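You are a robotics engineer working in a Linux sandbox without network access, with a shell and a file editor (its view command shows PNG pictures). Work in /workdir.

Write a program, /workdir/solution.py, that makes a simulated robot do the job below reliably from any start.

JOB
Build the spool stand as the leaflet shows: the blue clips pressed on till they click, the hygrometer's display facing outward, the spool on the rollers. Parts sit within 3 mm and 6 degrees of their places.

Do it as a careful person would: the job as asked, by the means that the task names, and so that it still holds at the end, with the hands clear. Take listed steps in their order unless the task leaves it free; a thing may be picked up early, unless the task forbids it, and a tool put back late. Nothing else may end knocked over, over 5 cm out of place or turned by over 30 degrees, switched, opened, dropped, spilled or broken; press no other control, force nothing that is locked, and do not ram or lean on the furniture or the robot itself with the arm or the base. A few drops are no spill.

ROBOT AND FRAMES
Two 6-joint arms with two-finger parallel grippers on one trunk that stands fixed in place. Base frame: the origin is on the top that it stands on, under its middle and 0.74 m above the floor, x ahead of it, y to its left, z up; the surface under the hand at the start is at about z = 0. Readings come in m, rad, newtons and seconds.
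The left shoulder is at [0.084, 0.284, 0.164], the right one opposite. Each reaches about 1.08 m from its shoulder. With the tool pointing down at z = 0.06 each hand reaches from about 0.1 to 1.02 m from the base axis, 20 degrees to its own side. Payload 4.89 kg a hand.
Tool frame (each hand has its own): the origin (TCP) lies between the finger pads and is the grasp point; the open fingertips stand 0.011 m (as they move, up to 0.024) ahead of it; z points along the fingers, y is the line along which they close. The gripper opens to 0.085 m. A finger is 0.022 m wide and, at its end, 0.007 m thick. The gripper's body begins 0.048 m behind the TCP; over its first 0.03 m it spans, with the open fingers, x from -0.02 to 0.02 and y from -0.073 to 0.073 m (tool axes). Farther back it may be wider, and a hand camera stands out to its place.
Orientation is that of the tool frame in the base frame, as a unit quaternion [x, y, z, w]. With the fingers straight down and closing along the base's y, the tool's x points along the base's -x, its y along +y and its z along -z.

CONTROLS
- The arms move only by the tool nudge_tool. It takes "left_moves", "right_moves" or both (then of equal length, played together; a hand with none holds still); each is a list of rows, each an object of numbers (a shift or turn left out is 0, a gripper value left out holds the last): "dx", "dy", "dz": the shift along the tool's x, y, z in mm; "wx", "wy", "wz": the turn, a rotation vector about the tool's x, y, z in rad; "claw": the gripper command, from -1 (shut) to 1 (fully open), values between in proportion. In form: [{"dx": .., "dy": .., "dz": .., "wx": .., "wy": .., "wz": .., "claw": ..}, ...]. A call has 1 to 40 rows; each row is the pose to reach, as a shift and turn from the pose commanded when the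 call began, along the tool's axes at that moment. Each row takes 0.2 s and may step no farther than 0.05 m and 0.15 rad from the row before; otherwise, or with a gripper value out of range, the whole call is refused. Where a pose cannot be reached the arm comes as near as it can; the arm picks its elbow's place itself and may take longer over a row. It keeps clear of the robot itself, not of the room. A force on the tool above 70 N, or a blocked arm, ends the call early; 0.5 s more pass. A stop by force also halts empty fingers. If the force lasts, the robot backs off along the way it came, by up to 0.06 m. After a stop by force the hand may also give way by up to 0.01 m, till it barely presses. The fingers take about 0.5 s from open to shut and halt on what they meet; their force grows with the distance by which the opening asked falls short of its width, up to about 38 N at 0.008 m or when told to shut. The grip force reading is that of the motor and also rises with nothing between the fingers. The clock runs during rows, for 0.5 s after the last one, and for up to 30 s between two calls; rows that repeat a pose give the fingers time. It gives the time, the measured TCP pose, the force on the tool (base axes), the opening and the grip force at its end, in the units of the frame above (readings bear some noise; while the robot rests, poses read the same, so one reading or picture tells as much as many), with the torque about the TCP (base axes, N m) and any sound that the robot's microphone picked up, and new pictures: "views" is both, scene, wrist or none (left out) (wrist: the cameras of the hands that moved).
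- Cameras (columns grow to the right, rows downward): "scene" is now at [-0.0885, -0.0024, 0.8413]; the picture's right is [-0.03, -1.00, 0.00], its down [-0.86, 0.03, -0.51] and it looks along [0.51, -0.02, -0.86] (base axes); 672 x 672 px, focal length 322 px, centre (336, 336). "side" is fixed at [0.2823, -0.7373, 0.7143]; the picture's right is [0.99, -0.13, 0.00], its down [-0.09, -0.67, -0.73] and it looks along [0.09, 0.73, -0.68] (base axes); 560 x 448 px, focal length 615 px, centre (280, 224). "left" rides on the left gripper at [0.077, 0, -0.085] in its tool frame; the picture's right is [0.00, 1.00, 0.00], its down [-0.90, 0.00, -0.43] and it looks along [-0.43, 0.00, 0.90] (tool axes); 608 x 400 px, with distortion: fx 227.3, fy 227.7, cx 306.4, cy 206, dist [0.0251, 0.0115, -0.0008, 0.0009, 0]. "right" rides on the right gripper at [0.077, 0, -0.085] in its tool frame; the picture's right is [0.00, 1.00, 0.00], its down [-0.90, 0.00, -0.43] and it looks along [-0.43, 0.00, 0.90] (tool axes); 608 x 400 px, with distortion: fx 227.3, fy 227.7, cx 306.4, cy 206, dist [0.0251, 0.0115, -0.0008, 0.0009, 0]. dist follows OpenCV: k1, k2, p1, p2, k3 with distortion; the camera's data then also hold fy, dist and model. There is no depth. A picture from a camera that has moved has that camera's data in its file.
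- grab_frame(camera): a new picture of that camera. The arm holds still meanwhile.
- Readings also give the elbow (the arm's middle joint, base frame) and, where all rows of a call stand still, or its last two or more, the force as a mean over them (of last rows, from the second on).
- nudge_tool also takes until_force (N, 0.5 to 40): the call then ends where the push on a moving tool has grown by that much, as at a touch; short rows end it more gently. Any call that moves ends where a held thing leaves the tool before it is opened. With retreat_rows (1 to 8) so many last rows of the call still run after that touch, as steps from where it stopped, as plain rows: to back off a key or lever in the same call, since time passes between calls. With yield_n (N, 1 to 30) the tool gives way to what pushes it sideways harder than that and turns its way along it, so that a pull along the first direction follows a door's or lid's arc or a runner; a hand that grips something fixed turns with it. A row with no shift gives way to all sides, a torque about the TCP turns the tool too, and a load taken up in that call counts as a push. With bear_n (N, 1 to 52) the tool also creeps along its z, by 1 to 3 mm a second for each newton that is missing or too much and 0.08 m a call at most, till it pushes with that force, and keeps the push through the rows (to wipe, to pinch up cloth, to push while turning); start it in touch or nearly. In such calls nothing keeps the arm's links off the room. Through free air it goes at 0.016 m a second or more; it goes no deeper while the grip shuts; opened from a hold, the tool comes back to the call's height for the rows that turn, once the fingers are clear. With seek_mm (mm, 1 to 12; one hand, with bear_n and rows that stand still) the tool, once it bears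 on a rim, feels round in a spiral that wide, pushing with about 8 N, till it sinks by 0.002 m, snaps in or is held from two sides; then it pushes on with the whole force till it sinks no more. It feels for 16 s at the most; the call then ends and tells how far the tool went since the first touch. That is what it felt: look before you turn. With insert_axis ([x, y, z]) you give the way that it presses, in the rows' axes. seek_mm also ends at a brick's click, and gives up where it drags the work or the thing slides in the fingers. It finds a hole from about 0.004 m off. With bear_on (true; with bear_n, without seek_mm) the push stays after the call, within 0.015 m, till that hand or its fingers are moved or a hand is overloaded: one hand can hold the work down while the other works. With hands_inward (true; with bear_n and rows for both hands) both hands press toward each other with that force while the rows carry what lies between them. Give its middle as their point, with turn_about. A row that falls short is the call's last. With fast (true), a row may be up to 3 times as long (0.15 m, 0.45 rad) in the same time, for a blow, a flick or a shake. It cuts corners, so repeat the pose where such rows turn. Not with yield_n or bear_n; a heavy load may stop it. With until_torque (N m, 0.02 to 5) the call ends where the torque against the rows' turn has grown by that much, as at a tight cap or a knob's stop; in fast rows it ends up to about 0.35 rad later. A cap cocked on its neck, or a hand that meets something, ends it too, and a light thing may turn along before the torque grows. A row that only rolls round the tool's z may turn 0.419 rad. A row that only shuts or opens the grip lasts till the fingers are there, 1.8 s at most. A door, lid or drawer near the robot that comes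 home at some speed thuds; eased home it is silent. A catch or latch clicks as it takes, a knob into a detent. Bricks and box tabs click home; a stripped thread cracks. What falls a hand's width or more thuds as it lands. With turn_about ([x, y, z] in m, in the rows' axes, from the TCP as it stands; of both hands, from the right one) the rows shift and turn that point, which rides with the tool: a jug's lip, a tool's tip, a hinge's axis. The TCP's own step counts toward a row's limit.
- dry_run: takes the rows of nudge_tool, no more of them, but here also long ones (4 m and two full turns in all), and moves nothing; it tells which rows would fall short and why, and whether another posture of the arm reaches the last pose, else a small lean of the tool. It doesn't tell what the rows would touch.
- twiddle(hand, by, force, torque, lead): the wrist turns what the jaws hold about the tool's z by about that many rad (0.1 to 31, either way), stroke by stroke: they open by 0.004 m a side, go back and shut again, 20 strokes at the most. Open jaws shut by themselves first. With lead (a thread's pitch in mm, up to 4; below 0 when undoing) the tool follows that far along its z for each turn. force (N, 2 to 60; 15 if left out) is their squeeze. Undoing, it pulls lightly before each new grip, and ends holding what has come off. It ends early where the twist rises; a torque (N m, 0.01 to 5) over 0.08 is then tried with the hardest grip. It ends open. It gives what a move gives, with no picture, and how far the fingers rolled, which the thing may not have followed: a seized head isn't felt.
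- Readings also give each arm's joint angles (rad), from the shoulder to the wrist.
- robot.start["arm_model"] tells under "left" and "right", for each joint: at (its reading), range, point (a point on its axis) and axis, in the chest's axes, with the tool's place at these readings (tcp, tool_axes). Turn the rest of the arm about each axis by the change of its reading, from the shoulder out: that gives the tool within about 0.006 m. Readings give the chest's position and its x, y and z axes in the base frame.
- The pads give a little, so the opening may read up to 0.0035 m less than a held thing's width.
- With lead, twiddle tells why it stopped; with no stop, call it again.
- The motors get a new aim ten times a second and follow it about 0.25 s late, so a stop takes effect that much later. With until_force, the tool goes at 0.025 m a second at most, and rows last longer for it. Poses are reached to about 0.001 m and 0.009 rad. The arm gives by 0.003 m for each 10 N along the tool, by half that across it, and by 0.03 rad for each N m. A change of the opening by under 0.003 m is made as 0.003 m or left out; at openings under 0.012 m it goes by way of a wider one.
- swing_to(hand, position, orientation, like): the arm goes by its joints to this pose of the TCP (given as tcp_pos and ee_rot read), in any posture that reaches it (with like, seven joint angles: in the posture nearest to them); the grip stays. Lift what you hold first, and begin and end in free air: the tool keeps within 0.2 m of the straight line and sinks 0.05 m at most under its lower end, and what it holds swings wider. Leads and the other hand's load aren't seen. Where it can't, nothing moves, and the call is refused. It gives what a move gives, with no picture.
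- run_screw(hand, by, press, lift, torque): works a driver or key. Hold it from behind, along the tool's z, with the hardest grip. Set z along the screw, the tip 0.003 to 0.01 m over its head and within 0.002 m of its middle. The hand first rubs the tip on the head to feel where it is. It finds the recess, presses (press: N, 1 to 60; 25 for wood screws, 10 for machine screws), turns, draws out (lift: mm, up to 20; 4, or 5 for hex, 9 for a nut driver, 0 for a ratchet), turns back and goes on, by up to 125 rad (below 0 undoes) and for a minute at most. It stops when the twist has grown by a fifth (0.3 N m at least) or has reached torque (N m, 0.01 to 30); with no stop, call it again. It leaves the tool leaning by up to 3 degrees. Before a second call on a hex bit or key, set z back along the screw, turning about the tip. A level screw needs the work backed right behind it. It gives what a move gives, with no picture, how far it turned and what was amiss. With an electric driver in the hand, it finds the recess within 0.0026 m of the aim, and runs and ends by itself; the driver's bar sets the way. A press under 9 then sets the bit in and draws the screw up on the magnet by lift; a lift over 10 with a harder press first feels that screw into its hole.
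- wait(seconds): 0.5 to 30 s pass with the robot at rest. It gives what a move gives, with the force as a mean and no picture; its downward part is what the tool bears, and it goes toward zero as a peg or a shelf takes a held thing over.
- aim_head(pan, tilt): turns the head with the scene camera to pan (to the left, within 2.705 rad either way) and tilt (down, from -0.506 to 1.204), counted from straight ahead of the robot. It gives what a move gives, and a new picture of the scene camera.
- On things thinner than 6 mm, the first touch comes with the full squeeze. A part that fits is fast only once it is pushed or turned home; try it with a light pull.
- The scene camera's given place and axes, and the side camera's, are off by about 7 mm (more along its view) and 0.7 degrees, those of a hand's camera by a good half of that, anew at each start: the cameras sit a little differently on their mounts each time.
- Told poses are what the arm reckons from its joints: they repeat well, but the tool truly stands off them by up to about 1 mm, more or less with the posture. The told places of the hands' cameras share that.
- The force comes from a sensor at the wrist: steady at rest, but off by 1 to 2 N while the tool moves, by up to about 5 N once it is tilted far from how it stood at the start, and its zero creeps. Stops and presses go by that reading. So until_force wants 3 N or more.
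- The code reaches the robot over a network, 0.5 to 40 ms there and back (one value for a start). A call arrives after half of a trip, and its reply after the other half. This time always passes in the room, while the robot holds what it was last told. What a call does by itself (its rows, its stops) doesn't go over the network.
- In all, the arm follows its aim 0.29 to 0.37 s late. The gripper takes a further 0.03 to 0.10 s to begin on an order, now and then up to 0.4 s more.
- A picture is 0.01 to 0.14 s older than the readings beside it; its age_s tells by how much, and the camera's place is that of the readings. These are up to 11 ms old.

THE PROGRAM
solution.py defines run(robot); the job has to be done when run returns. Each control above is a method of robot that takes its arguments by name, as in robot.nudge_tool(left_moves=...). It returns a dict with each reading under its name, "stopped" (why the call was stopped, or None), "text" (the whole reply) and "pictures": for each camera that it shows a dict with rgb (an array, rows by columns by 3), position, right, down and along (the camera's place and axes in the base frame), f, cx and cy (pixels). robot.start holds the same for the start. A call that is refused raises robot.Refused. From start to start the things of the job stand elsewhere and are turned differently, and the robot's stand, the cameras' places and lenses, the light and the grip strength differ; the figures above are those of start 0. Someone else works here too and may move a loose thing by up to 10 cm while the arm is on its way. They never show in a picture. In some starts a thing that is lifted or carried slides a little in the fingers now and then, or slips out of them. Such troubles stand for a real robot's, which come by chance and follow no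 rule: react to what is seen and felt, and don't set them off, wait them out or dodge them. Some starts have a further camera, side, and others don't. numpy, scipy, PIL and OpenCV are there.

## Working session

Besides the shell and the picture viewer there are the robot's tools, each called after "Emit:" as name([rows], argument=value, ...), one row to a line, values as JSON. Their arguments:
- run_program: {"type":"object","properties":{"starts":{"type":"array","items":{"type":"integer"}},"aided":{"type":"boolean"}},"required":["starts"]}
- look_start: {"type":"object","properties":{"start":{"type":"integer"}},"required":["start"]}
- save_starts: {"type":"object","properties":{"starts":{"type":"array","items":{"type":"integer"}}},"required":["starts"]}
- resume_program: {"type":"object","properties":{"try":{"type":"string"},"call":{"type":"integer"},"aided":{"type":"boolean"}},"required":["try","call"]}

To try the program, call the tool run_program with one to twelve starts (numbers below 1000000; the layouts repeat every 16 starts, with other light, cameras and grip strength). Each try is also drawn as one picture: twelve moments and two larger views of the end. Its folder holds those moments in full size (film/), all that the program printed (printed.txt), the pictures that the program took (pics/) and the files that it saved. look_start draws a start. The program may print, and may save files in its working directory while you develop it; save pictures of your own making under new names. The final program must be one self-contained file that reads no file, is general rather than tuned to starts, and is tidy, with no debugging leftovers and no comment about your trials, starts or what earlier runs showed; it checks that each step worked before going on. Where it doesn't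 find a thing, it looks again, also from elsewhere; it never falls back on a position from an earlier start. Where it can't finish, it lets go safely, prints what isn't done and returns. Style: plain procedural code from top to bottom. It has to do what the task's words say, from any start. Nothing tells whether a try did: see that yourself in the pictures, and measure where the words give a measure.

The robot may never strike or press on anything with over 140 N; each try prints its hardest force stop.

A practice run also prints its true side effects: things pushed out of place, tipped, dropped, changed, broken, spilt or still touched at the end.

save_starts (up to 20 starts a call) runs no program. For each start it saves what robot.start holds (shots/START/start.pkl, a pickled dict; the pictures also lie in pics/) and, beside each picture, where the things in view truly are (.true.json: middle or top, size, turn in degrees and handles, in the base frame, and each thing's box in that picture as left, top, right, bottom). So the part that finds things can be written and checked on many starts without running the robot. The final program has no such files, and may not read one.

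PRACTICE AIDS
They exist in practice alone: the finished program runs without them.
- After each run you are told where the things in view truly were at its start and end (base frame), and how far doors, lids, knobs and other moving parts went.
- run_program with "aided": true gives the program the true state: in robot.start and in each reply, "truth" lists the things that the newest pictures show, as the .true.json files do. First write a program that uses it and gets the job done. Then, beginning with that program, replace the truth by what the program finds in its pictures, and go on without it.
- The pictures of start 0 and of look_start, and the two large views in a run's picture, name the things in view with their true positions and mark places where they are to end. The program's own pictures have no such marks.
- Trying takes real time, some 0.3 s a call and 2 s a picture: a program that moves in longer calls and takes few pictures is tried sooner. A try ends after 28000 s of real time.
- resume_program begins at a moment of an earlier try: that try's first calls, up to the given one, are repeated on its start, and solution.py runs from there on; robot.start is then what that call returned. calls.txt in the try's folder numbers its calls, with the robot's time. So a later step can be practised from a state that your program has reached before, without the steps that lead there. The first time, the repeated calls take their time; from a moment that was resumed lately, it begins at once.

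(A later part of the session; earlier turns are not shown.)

```bash
cd /workdir && cat src/p3_move.py src/p5_look.py
```

```text
# ---------------------------------------------------------------- room to move

FAR, WALL, OPEN = 40, 740, 85


def box_gap(box, points):
    """The points' distances from a box, below 0 inside it."""
    out = np.maximum(box["low"] - points, points - box["high"])
    return np.linalg.norm(np.maximum(out, 0), axis=1) + np.minimum(out.max(1), 0)


def gap_to(kind, T, spheres):
    """The least distance from the spheres to a thing at T, FAR at the most."""
    local = (spheres[:, :3] - T[:3, 3]) @ T[:3, :3]
    near = box_gap(KINDS[kind], local) - spheres[:, 3] < FAR
    if not near.any():
        return FAR
    local, radii = local[near], spheres[near, 3]
    gaps = np.min([np.maximum(depth_in(piece, local).max(1), box_gap(piece, local)) for piece in KINDS[kind]["pieces"]], axis=0)
    gaps = np.max([gaps] + [-depth_in(hollow, local).max(1) for hollow in KINDS[kind].get("hollows", ())], axis=0)
    return min(FAR, (gaps - radii).min())


def room(hand, T, fingers, idle, obstacles):
    """With the tool at T: the gaps to the things, to the table and to the robot itself, all below 0 if out of reach.

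    fingers are spheres in the tool's frame, and idle are the joint angles of the other arm.
    """
    q = joints_for(hand, T)
    if q is None:
        return np.full(3, -99.0)
    shoulder, upper, fore, wrist, flange, body = arm_spheres(hand, q)
    fingers = moved(T, fingers)
    end = np.vstack([flange, body, fingers[fingers[:, 3] > 8], fingers[::25]])
    key = "idle", hand, *np.round(idle, 2)
    if key not in STATE:
        spread = finger_spheres(OPEN)
        STATE[key] = np.vstack([POLE, *arm_spheres(OTHER[hand], idle), moved(tool_at(OTHER[hand], idle), spread[spread[:, 3] > 4])])
    robot = min(sphere_gap(np.vstack([wrist, end]), np.vstack([shoulder, upper])), sphere_gap(body, fore),
                sphere_gap(np.vstack([upper, fore, wrist, end]), STATE[key]))
    spheres = np.vstack([np.vstack([upper, fore, wrist, flange]) + [0, 0, 0, 10], body + [0, 0, 0, 4], fingers])
    near = min([WALL - (spheres[:, 0] + spheres[:, 3]).max(), FAR] + [gap_to(one["kind"], one["pose"], spheres) for one in obstacles])
    return np.array([near, (spheres[:, 2] - spheres[:, 3]).min(), robot - 26])


def skin_spheres(kind):
    points = np.vstack([KINDS[kind]["edges"][::4, 0], KINDS[kind]["faces"][::3, 0]])
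    return np.column_stack([points, np.ones(len(points))])


def grip_spheres(gap, kind, held):
    """Spheres in the tool's frame for the fingers and the part that they hold."""
    return np.vstack([finger_spheres(gap), moved(held, skin_spheres(kind))])


def as_things_are(hand, gap):
    """The last three arguments of room for the hand with what it holds, the other arm being where it is."""
    load = STATE["load", hand]
    spheres = grip_spheres(STATE["gap", hand], load["part"]["kind"], load["held"]) if load else finger_spheres(gap)
    return spheres, STATE["joints", OTHER[hand]], others(load and load["part"])


def room_now(hand, T, gap=OPEN):
    return room(hand, T, *as_things_are(hand, gap))


# ---------------------------------------------------------------- moving

def rows_for(hand, poses, gap=None):
    """The poses as shifts and turns from the commanded pose; the turns run on past a half turn."""
    rows, last = [], np.zeros(3)
    for T in poses:
        step = inv(STATE["aim", hand]) @ T
        turn = rotvec(step)
        last = min((turn, turn - 2 * np.pi * unit(turn)), key=lambda choice: np.linalg.norm(choice - last))
        rows.append(dict(zip(("dx", "dy", "dz", "wx", "wy", "wz"), map(float, [*step[:3, 3], *last]))))
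        if gap is not None:
            rows[-1]["claw"] = float(np.clip(2 * gap / OPEN - 1, -1, 1))
    return {hand + "_moves": rows}


def send(hand, poses, gap=None, pressing=False, **options):
    """One call that moves a hand through the poses. It keeps track of the commanded pose and of the load."""
    try:
        reply = STATE["robot"].nudge_tool(**rows_for(hand, poses, gap), **options)
    except STATE["robot"].Refused as refusal:
        raise Trouble(f"a move was refused: {refusal}")
    note(reply)
    tool, load = STATE["tool", hand], STATE["load", hand]
    aim = min(poses, key=lambda T: distance(T, tool) + angle(T, tool)) if reply["stopped"] else poses[-1]
    lead = inv(tool) @ aim
    near_tool = tool @ pose(lead[:3, 3].clip(-0.55, 0.55), rotvec(lead).clip(-0.005, 0.005))
    STATE["aim", hand] = aim if pressing and not reply["stopped"] else near_tool
    if load and STATE["gap", hand] < load["width"] - 5:
        STATE["load", hand], load["part"]["fell"] = None, True
        lose(load["part"])
        raise Trouble(f"the {load['part']['kind']} left the fingers")
    return reply


def lose(thing):
    thing["last"], thing["seat"] = middle_of(thing["kind"], thing["pose"]), None
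    set_pose(thing, None)


def straight(A, B, step=35):
    count = int(np.ceil(max(distance(A, B) / step, angle(A, B) / 7)))
    return [between(A, B, (i + 1) / count) for i in range(count)]


def sweep(hand, A, B):
    """The poses on the way from A to B by the joints, or None."""
    a, b = joints_for(hand, A), joints_for(hand, B)
    if a is None or b is None:
        return None
    rough = [tool_at(hand, q) for q in np.linspace(a, b, 9)]
    count = int(np.ceil(8 * max(max(distance(*pair) / 35, angle(*pair) / 7) for pair in zip(rough, rough[1:]))))
    return [tool_at(hand, q) for q in np.linspace(a, b, count + 1)[1:]]


def follow(hand, poses, gap=None, **options):
    """Moves through the poses and comes to rest. Tells whether the hand got through unhindered."""
    poses = poses + [poses[-1] if poses else STATE["aim", hand]] * 2
    while poses:
        count = len(list(itertools.takewhile(lambda T: angle(STATE["aim", hand], T) < 100, poses[:40])))
        if send(hand, poses[:count], gap, **options)["stopped"] or distance(STATE["tool", hand], poses[count - 1]) > 8:
            return False
        poses = poses[count:]
    return True


def slide(hand, T, step=12, gap=None, **options):
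    return follow(hand, straight(STATE["aim", hand], T, step), gap, **options)


def set_gap(hand, gap):
    send(hand, [STATE["aim", hand]] * 3, gap)


def reachable(hand, poses):
    """Asks the robot whether its arm can pass through the poses."""
    fewer = poses[::-1 - len(poses) // 40][::-1]
    try:
        return not poses or "fall short" not in STATE["robot"].dry_run(**rows_for(hand, fewer))["text"]
    except STATE["robot"].Refused:
        return False


def round_the_base(poses, laps):
    """Bends a path so that the fingertips run level and beside the base, and come over it only from its nearer long side."""
    base, tip, half = things("base")[0]["pose"], pose(22 * Z), np.array([150, 75, 1])
    ends = [apply(inv(base) @ T, 22 * Z) / half for T in (poses[0], poses[-1])]
    first, last = (complex(x, y if max(abs(x), abs(y)) > 1 else np.copysign(1, y)) for x, y, _ in ends)
    turn = np.log(last / first)
    curve = first * np.exp(np.linspace(0, turn - 2j * np.pi * laps * np.sign(turn.imag), len(poses)))
    curve /= np.maximum(abs(curve.real), abs(curve.imag)).clip(max=1)
    places = apply(base, half * np.column_stack([curve.real, curve.imag, np.linspace(ends[0][2], ends[1][2], len(poses))]))
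    stops = poses[:1] + [pose(place, rotvec(T)) @ inv(tip) for place, T in zip(places, poses)] + poses[-1:]
    return sum((straight(*pair, 40) for pair in zip(stops, stops[1:]) if distance(*pair) + angle(*pair) > 0.1), [])


def ways_to(hand, A, B):
    """Paths from A to B, the best first, each as its rise, its crossing and its descent.

    A clip is not carried over the stand if that can be helped: the fingers could not get it out from under a roller.
    """
    if distance(A, B) < 60 and angle(A, B) < 25:
        yield straight(A, B, 15), [], []
    skirting = any(part["kind"] == "clip" for part in loads()) and things("base")[0]["pose"] is not None
    for laps, height in itertools.product((0, 1), (120, 160, 220)) if skirting else ():
        a, b = (raised(T, max(0, height - T[2, 3])) for T in (A, B))
        crossing = sweep(hand, a, b)
        if crossing:
            yield straight(A, a, 25), round_the_base([a] + crossing, laps), straight(b, B, 25)
    rng = np.random.default_rng(STATE.get("troubles", 0))
    middles = [[]] + [[pose((rng.uniform(300, 520), SIDE[hand] * rng.uniform(-150, 450), rng.uniform(190, 420)))
                       @ spin(Z, rng.uniform(-120, 120)) @ DOWN] for _ in range(25)]
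    for middle in middles:
        for height in (0, 120, 160, 200, 250, 320) if not middle else (0, 160, 260):
            stops = [raised(A, max(0, height - A[2, 3]))] + middle + [raised(B, max(0, height - B[2, 3]))]
            legs = [sweep(hand, *pair) for pair in zip(stops, stops[1:])]
            if None not in legs:
                yield straight(A, stops[0], 25), sum(legs, []), straight(stops[-1], B, 25)


def clear_ways(hand, A, B, *setting):
    """The paths from A to B that keep clear of everything and cross above the small things."""
    need = np.minimum(np.minimum(room(hand, A, *setting), room(hand, B, *setting)) - 1, [12, 10, 12])
    above = np.maximum(need, [need[0], 80 if distance(A, B) > 60 else 0, need[2]])
    for rise, crossing, descent in ways_to(hand, A, B):
        if (all(np.all(room(hand, T, *setting) >= above) for T in crossing[2:-2][::-1])
                and all(np.all(room(hand, T, *setting) >= need) for T in rise + crossing[:2] + crossing[2:][-2:] + descent)):
            yield rise + crossing + descent


def travel(hand, T, gap=OPEN):
    """Takes the hand to T by a clear path. Tells whether there was one."""
    for way in itertools.islice(clear_ways(hand, STATE["aim", hand], T, *as_things_are(hand, gap)), 8):
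        if reachable(hand, way):
            STATE["trail", hand].append(STATE["aim", hand])
            require(follow(hand, way, None if STATE["load", hand] else gap), f"the {hand} hand was held up on its way")
            return True
    return False


def parked(hand, choice=0):
    """Where an idle hand waits: out to the side, or high up ahead."""
    s = SIDE[hand]
    return [pose((250, s * 760, 330)) @ spin(Z, s * 80) @ DOWN, pose((470, s * 330, 640)) @ DOWN][choice]


def idle_joints(hand, choice=0):
    """The other arm's joint angles while it waits for this hand."""
    return joints_for(OTHER[hand], parked(OTHER[hand], choice))


def step_aside(hand, choice=0):
    return distance(STATE["tool", hand], parked(hand, choice)) < 10 or travel(hand, parked(hand, choice))


def back_out(hand, choice=0):
    """Takes a hand out of a dead end to its waiting place, by way of the places that it came from."""
    return any(travel(hand, earlier) and step_aside(hand, choice) for earlier in STATE["trail", hand][:-7:-1])


def take_turn(hand, choice=0):
    """Gets the other hand out of this one's way. This one steps aside first if it has to."""
    idle = OTHER[hand]
    if not step_aside(idle, choice):
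        if not step_aside(hand):
            back_out(hand)
        require(step_aside(idle, choice) or back_out(idle, choice), f"the {idle} hand cannot get out of the way")


# ---------------------------------------------------------------- looking

def look(hand):
    return view_of(hand, STATE["robot"].grab_frame(camera=hand)["pictures"][hand])


def viewpoints(hand, spot, reach, earlier, side):
    """Tool poses from which the camera sees the spot freely, unlike the earlier views, the best first.

    side is the direction from which the spot is best seen, or zero.
    """
    options = []
    for heading, slant, roll, farther in itertools.product(range(0, 360, 30), (25, 40, 52), (0, -60, 60), (1, 1.3, 1.8)):
        towards = spin(Z, heading) @ spin(Y, -slant) @ DOWN @ spin(Z, roll)
        T = pose(spot) @ towards @ pose(-reach * farther * Z) @ inv(aligned(pose(CAMERA_PLACE), Z, CAMERA_AXIS))
        q = joints_for(hand, T)
        if q is not None:
            alike = sum(max(0, towards[:3, 2] @ unit(spot - camera(view)[:3, 3]) - 0.72) for view in earlier)
            effort = 0.5 * abs(q - STATE["joints", hand]).max() + abs(slant - 33) / 12 + abs(roll) / 50 + 5 * farther
            options.append((effort + 25 * alike + 12 * towards[:3, 2] @ side, T))
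    for _, T in sorted(options, key=lambda option: option[0]):
        eye = apply(T, CAMERA_PLACE)
        arms = np.vstack(arm_spheres(hand, joints_for(hand, T))[:3] + arm_spheres(OTHER[hand], STATE["joints", OTHER[hand]]))
        tall = [one for one in others() if np.linalg.norm(middle_of(one["kind"], one["pose"]) - spot) > 25 and one["kind"] != "base"]
        if (np.all(room_now(hand, T) > [22, 40, 12])
                and sphere_gap(beads(eye, spot, 20), arms) > 0
                and not any(hidden(eye, spot[None] + 5 * Z, one["kind"], one["pose"])[0] for one in tall)):
            yield T


def look_at(hand, spots, reach, side=np.zeros(3)):
    """A picture of each spot, each from another side."""
    views = []
    for spot in spots:
        choices = itertools.islice(viewpoints(hand, spot, reach, views, side), 3)
        if any(travel(hand, T) for T in choices):
            views.append(look(hand))
    return views


def hand_for(spot):
    """The hand that looks at a spot: the one with a load, else the one on its side or the one that is out already."""
    out = [hand for hand in HANDS if STATE["load", hand]]
    out = out or [hand for hand in HANDS if abs(STATE["tool", hand][1, 3]) < 600 and SIDE[hand] * spot[1] > -150]
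    hand = out[0] if len(out) == 1 else "left" if spot[1] > 0 else "right"
    take_turn(hand)
    return hand


def overview(hand, round_):
    """Pictures of the hand's half of the table from high up; each round takes them from other places."""
    take_turn(hand)
    views, s = [], SIDE[hand]
    for x, y, yaw in ((380, 400, -80), (330, 250, -130), (400, 40, 0), (430, 300, 0), (320, 150, 130)):
        T = pose((x + 25 * (round_ % 3), s * (y + 40 * (round_ % 2)), 300)) @ spin(Z, s * (yaw + 35 * (round_ % 4))) @ DOWN
        if np.all(room_now(hand, T) > 5) and travel(hand, T):
            views.append(look(hand))
    return views


def calibrate(hand, base):
    """Finds how the hand's camera is mounted from pictures of the base's pockets. Tells whether it could."""
    take_turn(hand)
    first = not any(("calibrated", one) in STATE for one in HANDS)
    spots = [apply(base["pose"], (x, 0, 16)) for x in (0, -50, 50)]
    views = look_at(hand, spots, 230) + look_at(hand, spots, 160)
    if len(views) < 5:
        return False
    T, freedom = base["pose"], (10, 10, 0.01, 0.01, 0.01, 5) if first else (0.5, 0.5, 0.01, 0.01, 0.01, 1)
    for reaches in ((12, 8, 5), (5, 3, 2), (2, 1.5, 1.5)):
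        T = refine(base, right_way_round(base, T, views), views, freedom, reaches, calibrate=True)
    if min(agreement(base, T, [view]) for view in views) < GOOD_FIT:
        STATE["mount", hand], STATE["offset", hand] = np.eye(4), np.zeros(3)
        return False
    STATE["calibrated", hand] = True
    set_pose(base, T)
    set_gap(hand, OPEN)
    return True


def locate(thing, views, as_laid_out=False, closer=True):
    """Notes the thing's pose if the pictures show it, and tells whether they do. A doubtful find may get a closer look."""
    T, score = detect(thing, views, as_laid_out)
    if closer and POOR_FIT < score <= GOOD_FIT:
        set_pose(thing, T)
        T, score = detect(thing, close_views(thing["kind"], T, 3))
    set_pose(thing, T if score > GOOD_FIT else None)
    return score > GOOD_FIT


def find_all(wanted, views):
    """Finds things as they are laid out at the start, and takes more pictures while any is missing."""
    calibrated = all(("calibrated", hand) in STATE for hand in HANDS)
    for round_ in range(1, 5):
        for as_laid_out, closer in ((True, False), (round_ == 1, calibrated)):
            for thing in wanted:
                if thing["pose"] is None:
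                    locate(thing, views, as_laid_out, closer)
        missing = [thing["kind"] for thing in wanted if thing["pose"] is None]
        if not missing:
            return
        views[:] = overview("left", round_) + overview("right", round_)
    raise Trouble("could not find: " + ", ".join(missing))


def add_rests():
    """Notes the wooden board and rests, by the parts that stand on them."""
    frames, rollers = (np.mean([part["pose"][:2, 3] for part in things(kind)], axis=0) for kind in ("frame", "roller"))
    if abs(np.linalg.norm(frames - rollers) - 93) < 6:
        along = unit(np.append(frames - rollers, 0))
        add_thing("board", from_axes(np.append(rollers, 0) + 18 * along, along, Z))
    for part in things("eye") + things("spool"):
        if floor_of(part["kind"], part["pose"]) > 2.5:
            yaw = np.degrees(np.arctan2(part["pose"][1, 0], part["pose"][0, 0]))
            add_thing(part["kind"] + " rest", resting(part["kind"] + " rest", Z, yaw, part["pose"][:2, 3]))


def survey():
    """Finds everything on the table and calibrates both hand cameras on the way."""
    views = overview("left", 0) + overview("right", 0)
    find_all([add_thing(kind) for kind in ("leaflet", "spool", "base")], views)
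    base = things("base")[0]
    for hand in ("right", "left"):
        for round_ in range(1, 4):
            if calibrate(hand, base):
                break
            lose(base)
            views[:] = overview("left", round_) + overview("right", round_)
            find_all([base], views)
        require(("calibrated", hand) in STATE, f"the {hand} camera could not be calibrated on the base")
    for thing in things("leaflet") + things("spool"):
        set_pose(thing, best_pose(thing, views, [thing["pose"]])[0])
    find_all([add_thing(kind) for kind, _, _ in STEPS[:-1]], views)
    add_rests()


def search(thing):
    """Finds a thing that is not where it was: first around that place, then all over the table."""
    kind, spot = KINDS[thing["kind"]], np.append(thing["last"][:2], 20)
    for round_ in range(5):
        if round_ < 2:
            views = look_at(hand_for(spot), [spot] * 4, 200 + 80 * round_ + kind["radius"])
        else:
            views = overview("left", round_) + overview("right", round_)
        if locate(thing, views):
            return
    raise Trouble(f"the {thing['kind']} cannot be found")


def close_views(name, T, count):
    """Pictures of a thing at T from near by and from several sides; of a display, from the front."""
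    spot, reach = middle_of(name, T), 150 + KINDS[name]["radius"] / 2
    side = -T[:3, 1] * [1, 1, 0] * KINDS[name].get("display", 0)
    hand = hand_for(spot)
    views = look_at(hand, [spot] * count, reach, side)
    if len(views) < 2 and not loads():
        take_turn(OTHER[hand])
        views += look_at(OTHER[hand], [spot] * 2, reach, side)
    return views


def inspect(thing):
    """Looks closely at a thing from two sides, notes its pose and gives the pictures."""
    name = thing["kind"]
    for attempt in range(3):
        if thing["pose"] is None:
            search(thing)
        T, spot = thing["pose"], middle_of(name, thing["pose"])
        views = close_views(name, T, 2 + attempt)
        votes, score = [evidence(view, thing) for view in views], 0
        for ups, floors in (([up_of(T)], [floor_of(name, T)]), (KINDS[name]["ups"], floors_at(thing, spot))):
            if views and score < SURE_FIT:
                T, score = best_pose(thing, views, [T] + rough_poses(thing, views, votes, spot, ups, floors))
        if score > GOOD_FIT:
            set_pose(thing, T)
            return views
        lose(thing)
    raise Trouble(f"the {name} cannot be made out")


def is_gone(thing, views):
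    """Whether the pictures show the thing's place without the thing."""
    faces, T = KINDS[thing["kind"]]["faces"], thing["pose"]
    showing = [view for view in views if len(face_pixels(view, thing, T, faces)) > 0.15 * len(faces)]
    return bool(showing) and agreement(thing, refine(thing, T, showing, (2, 2, 1, 0.01, 0.01, 3), (5, 3, 2)), showing) < POOR_FIT


def check_around(spot, views):
    """Finds again any loose thing near the spot that the pictures show to be gone."""
    for thing in others(*loads()):
        loose = KINDS[thing["kind"]]["colour"] and thing["kind"] != "leaflet" and thing["seat"] is None
        if loose and gap_to(thing["kind"], thing["pose"], np.array([[*spot, 200]])) < 0 and is_gone(thing, views):
            inspect(thing)
```

```bash
cd /workdir && for f in dev/cg.py dev/mc.py dev/pl.py dev/wrap.py dev/drop.py dev/dropc.py dev/rp.py mk.sh dev/sm.sh; do echo "=== $f"; cat $f; done; ls runs | tail -8; ls shots | tr '\n' ' '
```

```text
=== dev/cg.py
import sys; ARG=sys.argv[1:]; sys.argv=['x']
exec(open('/workdir/dev/mc.py').read())
def desc(g):
    p=apply(inv(g['tool']),g['point']); return round(tip_depth(g['width'])-p[2],1), round(abs(p[0]),1)
for s in map(int,ARG):
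    staged(s); base=things('base')[0]; out=[]; t0=time.time()
    for name,seat,entry in STEPS[4:8]:
        loose=[p for p in things(name) if p['seat'] is None]
        if not loose: continue
        part=min(loose,key=lambda p:distance(p['pose'],base['pose']@seat)); homes=[base['pose']@o for o in twins(name,seat)]
        p=plan_move(part,part['pose'],homes); tag=''; src=part['pose']
        if p is None:
            p,src=plan_detour(part,homes); tag='D'; p=p and plan_move(part,src,homes)
        if p:
            T=inv(base['pose'])@homes[p['index']]@p['grasp']['tool']
            out.append(f"{tag}{p['hand'][0]}{p['park'] or ''}/{p['cost']:.0f}/w{p['grasp']['width']}/{lean(T):.0f}{'out' if -T[1,2]*seat[1,3]>0 else 'in'}/{desc(p['grasp'])[0]},{desc(p['grasp'])[1]}")
        else: out.append('FAIL')
        part['seat']=seat; set_pose(base,base['pose'])
    print(s,round(time.time()-t0),'  '.join(out),flush=True)
=== dev/mc.py
import sys; sys.path.insert(0,'/workdir/dev'); ARGS=sys.argv[1:]; sys.argv=['x']
exec(open('/workdir/dev/pl.py').read())
def staged(s,n=4):
    setup(s); base=things('base')[0]
    for name,seat,entry in STEPS[:n]:
        loose=[p for p in things(name) if p['seat'] is None]
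        part=min(loose,key=lambda p:distance(p['pose'],base['pose']@seat)) if loose else add_thing(name)
        part['seat']=seat; set_pose(base,base['pose'])
    return [p for p in things('clip') if p['seat'] is None][0]
def landing(part,rng):
    """a clip that rolls from a random place in a random direction and stops at walls"""
    while 1:
        up=[Y,-Y,Y,-Y,Y,-Y,X,-X,-Z,-Z][rng.integers(10)]; yaw=rng.uniform(0,360)
        p=np.array([rng.uniform(120,520),rng.uniform(-250,400)]); a=rng.uniform(0,2*np.pi); d=np.array([np.cos(a),np.sin(a)])
        def free(p):
            sp=moved(resting('clip',up,yaw,p),skin_spheres('clip'))
            feet=np.vstack([POLE]+[arm_spheres(h,STATE['joints',h])[0] for h in HANDS])
            return p[0]<700 and p[0]>0 and sphere_gap(sp,feet)>0 and all(gap_to(o['kind'],o['pose'],sp)>0 for o in others(part))
        if not free(p): continue
        for k in range(int(rng.exponential(120)/4)):
            if not free(p+4*d):
                q=p-d*rng.uniform(0,25); p=q if free(q) else p; break
            p=p+4*d
        return resting('clip',up,yaw,p)
def graspable(part,T):
    for g in grasps('clip'):
        if handy(part,T,g):
            for h,pk in itertools.product(HANDS,(0,1)):
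                if tightness(h,joints_for(OTHER[h],parked(OTHER[h],pk)),part,T,inv(g['tool']),g['width'],g['opening'])<np.inf: return True
    return False
if ARGS and ARGS[0]=='mc':
  out=[]
  for s in map(int,ARGS[1:]):
    part=staged(s); rng=np.random.default_rng(s); bad=0; N=30
    for k in range(N):
        T=part['pose']=landing(part,rng)
        if not graspable(part,T):
            bad+=1; m=middle_of('clip',T); out.append((s,T))
            print(s,m[:2].round(),up_of(T),[(o['kind'],round(gap_to(o['kind'],o['pose'],np.array([[*m,0]])))) for o in others(part) if gap_to(o['kind'],o['pose'],np.array([[*m,0]]))<39],flush=True)
    print('layout',s,'bad',bad,'of',N,flush=True)
  pickle.dump(out,open(f'/tmp/bad_{ARGS[1]}.pkl','wb'))
=== dev/pl.py
exec(open('/workdir/dev/rp.py').read())
import tt
def setup(s):
    reset(); st=pickle.load(open(f'shots/{s}/start.pkl','rb')); read_arms(st)
    for h in HANDS: STATE['tool',h]=STATE['aim',h]=parked(h); STATE['joints',h]=joints_for(h,parked(h))
    N={'clip':'clip','frame':'frame','roller':'roller','pod':'pod','hygrometer':'hygrom','eye':'filament eye','spool':'sample spool','base':'base','leaflet':'leaflet'}
    for t in tt.truth(s):
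        for k,n in N.items():
            if n in t['name']:
                c=1000*np.array(t['centre']); yaw=t['yaw']+(90 if k in('leaflet','eye') else 0)
                T=resting(k,KINDS[k]['ups'][0],yaw,c,KINDS[k].get('stands',0))
                if k=='roller': T=resting(k,Z,yaw+90 if t['size'][0]>t['size'][1] else yaw,c,14)
                if not any(distance(T,o['pose'])<3 for o in things(k)): add_thing(k,T)
    add_rests()
if __name__=='__main__':
  for s in map(int,sys.argv[1:]):
    setup(s); base=things('base')[0]; out=[]; t0=time.time()
    for name,seat,entry in STEPS:
        loose=[p for p in things(name) if p['seat'] is None]
        if not loose: out.append(name+':none'); continue
        part=min(loose,key=lambda p:distance(p['pose'],base['pose']@seat)); homes=[base['pose']@o for o in twins(name,seat)]
        p=plan_move(part,part['pose'],homes); tag=''
        if p is None: p,rest=plan_detour(part,homes); tag='DETOUR'
        out.append(f"{name[:3]}:{tag}"+(f"{p['hand'][0]}{p['park'] or ''}/{p['cost']:.0f}/{lean(part['pose']@p['grasp']['tool']):.0f}" if p else 'FAIL'))
        part['seat']=seat; set_pose(base,base['pose'])
    print(s,round(time.time()-t0),' '.join(out),flush=True)
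=== dev/wrap.py


# ======== dev wrapper
import pickle, time, sys, warnings
warnings.simplefilter('ignore')
np.set_printoptions(precision=2, suppress=True, linewidth=200)
class Spy:
    def __init__(s, robot):
        s.r = robot; s.start = robot.start; s.Refused = robot.Refused; s.log = [('start', {}, s.slim(robot.start))]
    def slim(s, r):
        r = dict(r); r['pictures'] = {k: {a: (cv2.imencode('.png', b)[1] if a == 'rgb' else b) for a, b in p.items()} for k, p in r.get('pictures', {}).items()}; return r
    def __getattr__(s, name):
        def call(**kw):
            r = getattr(s.r, name)(**kw); s.log.append((name, kw, s.slim(r)))
            if r.get('heard') or (r.get('stopped') and 'until_force' not in kw) or (r.get('stopped') and 'left' in r['stopped'][20:]): say('  REPLY', r.get('heard'), r.get('stopped'))
            return r
        return call
_run = run
def run(robot):
    spy = Spy(robot)
    try: _run(spy)
    finally: pickle.dump(spy.log, open('log.pkl', 'wb'))
LOG = []
def fmt(T): return str(np.r_[T[:3, 3], Rotation.from_matrix(T[:3, :3]).as_euler('ZYX', degrees=True)].round(1))
def say(*a):
    with open('dev.txt', 'a') as f: print(len(STATE['robot'].log) - 1, *a, file=f)
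def spy_on(name, after):
    f = globals()[name]
    def g(*a, **k):
        r = f(*a, **k); after(r, *a, **k); return r
    globals()[name] = g
def near_truth(th):
    N = {'clip':'clip','frame':'frame','roller':'roller','pod':'pod','hygrometer':'hygrom','eye':'filament eye','spool':'sample spool','base':'base','leaflet':'leaflet'}
    for name, kw, r in STATE['robot'].log[::-1]:
        if name == 'grab_frame':
            c = [t for t in r.get('truth', []) if N[th['kind']] in t['name']]
            if not c or th['pose'] is None: return ''
            m = middle_of(th['kind'], th['pose']); t = min(c, key=lambda t: np.linalg.norm(1000 * np.array(t['centre']) - m))
            return f"err {(m - 1000 * np.array(t['centre'])).round(1)} y{t['yaw']} t{t['tilt']}"
LAST = {}
spy_on('agreement', lambda r, *a: LAST.update(a=round(r, 2)))
spy_on('best_pose', lambda r, th, v, g: r[1] > 0.3 and say('   best', th['kind'], len(v), fmt(r[0]), round(r[1], 2)))
spy_on('calibrate', lambda r, h, b: say('calib', h, bool(r), STATE['mount', h][:3, 3], np.degrees(rotvec(STATE['mount', h])), STATE['offset', h], fmt(b['pose'])))
spy_on('inspect', lambda r, th: say('inspect', th['kind'], fmt(th['pose']), near_truth(th)))
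spy_on('refit', lambda r, th, *a: say('  refit', th['kind'], fmt(th['pose']), LAST['a'], near_truth(th)))
spy_on('lower', lambda r, h, T, f: say('  lower', f, None if r is None else round(r, 1), (STATE['tool', h][:2, 3] - T[:2, 3]).round(1)))
spy_on('seated', lambda r, p, home, v: say('  seated', p['kind'], r, LAST['a'], near_truth({**p, 'pose': home})))
spy_on('plan_move', lambda r, p, s, t: (len(t) < 3 and s is p['pose'] and sys._getframe(2).f_code.co_name == 'fetch') and say('plan', p['kind'], r and (r['hand'], r['park'], round(r['cost']), r['grasp']['width'], round(lean(s @ r['grasp']['tool'])))))
spy_on('pick', lambda r, p, plan, v: say('  picked gap', round(STATE['gap', plan['hand']], 1)))
spy_on('press', lambda r, *a: say('  pressed'))
_rl = refit_load
def refit_load(h, v):
    a = STATE['load', h]['held']; _rl(h, v); b = STATE['load', h]['held']; k = STATE['load', h]['part']
    say('  in hand', (middle_of(k['kind'], b) - middle_of(k['kind'], a)).round(1), np.degrees(rotvec(b @ inv(a))).round(1), round(agreement(k, k['pose'], [v], 3), 2), near_truth(k))
_T = Trouble
class Trouble(Exception):
    def __init__(s, m):
        super().__init__(m); say('TROUBLE', m, LAST.get('a'))
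_look = look
def look(h):
    import copy
    v = _look(h); STATE['robot'].log[-1][2]['dev'] = copy.deepcopy(dict(things=THINGS, state={k: x for k, x in STATE.items() if k[0] in ('mount', 'offset', 'load', 'calibrated', 'wood', 'tool', 'gap', 'joints')}, caller=sys._getframe(1).f_code.co_name))
    return v
spy_on('plan_detour', lambda r, p, t: say('detour', r[0] and (r[0]['hand'], r[0]['park'], round(r[0]['cost']), r[0]['grasp']['width'], fmt(r[1]))))
spy_on('is_gone', lambda r, th, v: (r or th['seat'] is not None) and say('  gone?', th['kind'], r, LAST.get('a')))
spy_on('feel_slide', lambda r, h, *a: say('  felt', round(r, 1)))
spy_on('drag', lambda r, p: say('TROUBLE x dragged', r, fmt(p['pose'])))
=== dev/drop.py


# ======== dev: injected drops
DROP = {'pod', 'hygrometer', 'eye', 'spool'}
_follow = follow
def follow(hand, poses, gap=None, **o):
    load = STATE['load', hand]
    if load and load['part']['kind'] in DROP and sys._getframe(1).f_code.co_name == 'travel' and len(poses) > 3:
        DROP.discard(load['part']['kind']); rng = np.random.default_rng(int(abs(STATE['tool', hand][0, 3]) * 1000))
        k = int(rng.uniform(0, 1) * len(poses)); _follow(hand, poses[:k]); say('TROUBLE x injected drop', load['part']['kind'], fmt(load['part']['pose']))
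        set_gap(hand, min(85, load['width'] + 20)); set_gap(hand, 0)
    return _follow(hand, poses, gap, **o)
=== dev/dropc.py


# ======== dev: injected clip drops
DROPPED = []
_follow = follow
def follow(hand, poses, gap=None, **o):
    load = STATE['load', hand]
    if load and load['part']['kind'] in ('clip',) and not any(p is load['part'] for p in DROPPED) and sys._getframe(1).f_code.co_name == 'travel' and len(poses) > 3:
        DROPPED.append(load['part']); rng = np.random.default_rng(int(abs(STATE['tool', hand][0, 3]) * 1000))
        k = int(rng.uniform(0, 1) * len(poses)); _follow(hand, poses[:k]); say('TROUBLE x injected drop', load['part']['kind'], fmt(load['part']['pose']))
        set_gap(hand, min(85, load['width'] + 20)); set_gap(hand, 0)
    return _follow(hand, poses, gap, **o)
=== dev/rp.py
import pickle,glob,sys,time,os,json
os.chdir("/workdir"); sys.path.insert(0,"/workdir")
for f in sorted(glob.glob('src/p*.py')): exec(compile(open(f).read(),f,'exec'))
np.set_printoptions(precision=2,suppress=True,linewidth=200)
def load_log(n):
    d=n if os.path.isdir(str(n)) else glob.glob(f'runs/{int(n):03d}_*')[0]
    return pickle.load(open(d+'/log.pkl','rb'))
def fat(r):
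    r=dict(r); r['pictures']={k:{a:(cv2.imdecode(b,1) if a=='rgb' else b) for a,b in p.items()} for k,p in r.get('pictures',{}).items()}; return r
def reset(): STATE.clear(); THINGS.clear()
def all_views(L,upto=999):
    read_arms(L[0][2]); V=[]
    for i,(name,kw,r) in enumerate(L[1:],1):
        if 'left_tcp_pos' in r: note(r)
        if name=='grab_frame' and kw['camera'] in HANDS and len(V)<upto:
            V.append(view_of(kw['camera'],fat(r)['pictures'][kw['camera']])); V[-1]['call']=i; V[-1]['truth']=r.get('truth')
    return V
def draw(view,items=None,scale=1,mask=True,crop=None):
    im=view['rgb'].copy()
    if mask: im[~view['free']]=im[~view['free']]*0.5+[100,0,100]
    o=np.zeros(2); size=(int(608*scale),int(400*scale))
    if crop is not None: size=(crop[1],crop[1]); o=pixels(view,crop[0])-crop[1]/2/scale
    im=cv2.warpAffine(im,np.array([[scale,0,-o[0]*scale],[0,scale,-o[1]*scale]]),size,flags=cv2.INTER_CUBIC).clip(0,255).astype(np.uint8)
    for th,T in (items if items is not None else [(t,t['pose']) for t in others()]):
        if KINDS[th['kind']]['colour'] is None: P=apply(T,KINDS[th['kind']]['edges'][::3,0])
        else: P=find_edges(view,th,T,2)[0]
        for u in pixels(view,P): cv2.circle(im,tuple(((u-o)*scale).round().clip(-9,9999).astype(int)),0 if scale<2 else 1,(0,255,0) if th['kind']!='pod' else (255,0,0),-1)
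    return im[::-1,::-1]
def sheet(ims,cols,out='pics/a.png'):
    ims=list(ims)
    while len(ims)%cols: ims.append(ims[0]*0)
    cv2.imwrite(out,np.vstack([np.hstack(ims[j:j+cols]) for j in range(0,len(ims),cols)])[...,::-1])
def show(T): return str(np.r_[T[:3,3],Rotation.from_matrix(T[:3,:3]).as_euler('ZYX',degrees=True)].round(2))
def restore(L,i):
    """state as it was at picture call i; gives the view"""
    d=L[i][2]['dev']; import copy; d=copy.deepcopy(d)
    if ('foot','left') not in STATE: read_arms(L[0][2] if 'arm_model' in L[0][2] else pickle.load(open('shots/0/start.pkl','rb')))
    STATE.update(d['state']); THINGS[:]=d['things']; [t.setdefault('fell',False) for t in THINGS]; [t.update(seat=[x[1] for x in STEPS if np.allclose(x[1],t['seat'],atol=2)][0]) for t in THINGS if t['seat'] is not None]; h=L[i][1]['camera']
    v=view_of(h,fat(L[i][2])['pictures'][h]); v['call']=i; v['truth']=L[i][2].get('truth'); v['caller']=d['caller']; return v
def pics(L): return [i for i,e in enumerate(L) if e[0]=='grab_frame' and 'dev' in e[2]]
def zoom(v,th,T,scale=5,size=300): return np.ascontiguousarray(draw(v,[(th,T)],scale,False,(middle_of(th['kind'],T),size)))
=== mk.sh
#!/bin/bash
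# usage: mk.sh [extra dev files]  -> solution.py
cd /workdir; cat src/p*.py "$@" > solution.py; python3 -m py_compile solution.py
=== dev/sm.sh
#!/bin/bash
# one-line summaries of dev.txt
for d in "$@"; do echo -n "$d: "; grep -v "   best" $d/dev.txt | awk '/lower 3.5/{n++; printf "%s ",$4} /lower 10/{printf "(%s) ",$4} /  felt/{printf "f%s ",($3=="0"?"":"SLID"$3)} /seated/{printf "%s=%s%s | ",substr($3,1,4),$5,($4=="True"?"":"NO")} /lower 4 /{printf "p%s | ", $4} /TROUBLE/{printf "\n   T@%s %s %s %s %s %s; ",$1,$4,$5,$6,$7,$8} /^[0-9]* detour/{printf "D "} /gone\? .* True/{printf "GONE-%s ",$3}'; echo; done
034_start47
034_start48
034_start49
034_start50
034_start51
034_start52
034_start56
034_start77
0 1 10 11 12 13 14 15 2 3 4 40 5 6 7 8 9 
```

```bash
cd /workdir && diff -rq src src_034; python3 dev/cg.py 0 2 5; for s in 48 50; do echo == $s; cat runs/034_start$s/printed.txt | head -30; done; ls runs/034_start48 runs/034_start48/pics | head -30
```

```text
0 4 r/68/w22/52out/-3.4,0.0  l/69/w22/45out/1.5,6.0  l/68/w22/52in/-3.4,0.0  l/69/w22/45in/1.5,6.0
2 6 l/71/w22/60in/-3.4,0.0  l/68/w22/52in/-3.4,0.0  r/71/w22/60out/-3.4,0.0  r1/76/w22/52out/-3.4,0.0
5 25 Dl/71/w22/60in/-3.4,0.0  l/68/w22/52in/-3.4,0.0  Dr/68/w22/52in/-3.4,0.0  Dr/68/w22/52in/-3.4,0.0
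== 48
Trying again: the frame left the fingers
Trying again: the frame cannot be grasped where it lies
Trying again: the frame cannot be grasped where it lies
Trying again: the frame cannot be grasped where it lies
Trying again: the frame cannot be grasped where it lies
Trying again: the frame cannot be grasped where it lies
Trying again: the frame cannot be grasped where it lies
Trying again: the frame cannot be grasped where it lies
Trying again: the frame cannot be grasped where it lies
Trying again: the frame cannot be grasped where it lies
Trying again: the frame cannot be grasped where it lies
Trying again: the frame cannot be grasped where it lies
Trying again: the frame cannot be grasped where it lies
Trying again: the frame cannot be grasped where it lies
Trying again: the frame cannot be grasped where it lies
Trying again: the frame cannot be grasped where it lies
Trying again: the frame cannot be grasped where it lies
Trying again: the frame cannot be grasped where it lies
Trying again: the frame cannot be grasped where it lies
Trying again: the frame cannot be grasped where it lies
Trying again: the frame cannot be grasped where it lies
Trying again: the frame cannot be grasped where it lies
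Trying again: the frame cannot be grasped where it lies
Trying again: the frame cannot be grasped where it lies
Trying again: the frame cannot be grasped where it lies
Trying again: the frame cannot be grasped where it lies
Trying again: the frame cannot be grasped where it lies
Trying again: the frame cannot be grasped where it lies
Trying again: the frame cannot be grasped where it lies
Trying again: the frame cannot be grasped where it lies
== 50
Trying again: the clip left the fingers
Trying again: the clip has slid in the fingers
Trying again: the clip left the fingers
Trying again: the clip cannot be grasped where it lies
Trying again: the clip cannot be grasped where it lies
Trying again: the clip cannot be grasped where it lies
Trying again: the clip cannot be grasped where it lies
Trying again: the clip cannot be grasped where it lies
Trying again: the clip cannot be grasped where it lies
Trying again: the clip cannot be grasped where it lies
Trying again: the clip cannot be grasped where it lies
Trying again: the clip cannot be grasped where it lies
Trying again: the clip cannot be grasped where it lies
Trying again: the clip cannot be grasped where it lies
Trying again: the clip cannot be grasped where it lies
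Trying again: the clip cannot be grasped where it lies
Trying again: the clip cannot be grasped where it lies
Trying again: the clip cannot be grasped where it lies
Trying again: the clip cannot be grasped where it lies
Trying again: the clip cannot be grasped where it lies
Trying again: the clip cannot be grasped where it lies
Trying again: the clip cannot be grasped where it lies
Trying again: the clip cannot be grasped where it lies
Trying again: the clip cannot be grasped where it lies
Trying again: the clip cannot be grasped where it lies
Trying again: the clip cannot be grasped where it lies
Not done: clip, clip, pod, hygrometer, eye, spool
runs/034_start48:
calls.txt
film
film.png
pics
printed.txt
solution.py

runs/034_start48/pics:
000_left.json
000_left.png
000_right.json
000_right.png
000_scene.json
000_scene.png
000_side.json
000_side.png
006_left.json
006_left.png
010_left.json
010_left.png
015_left.json
015_left.png
018_left.json
018_left.png
023_left.json
023_left.png
031_right.json
031_right.png
034_right.json
```

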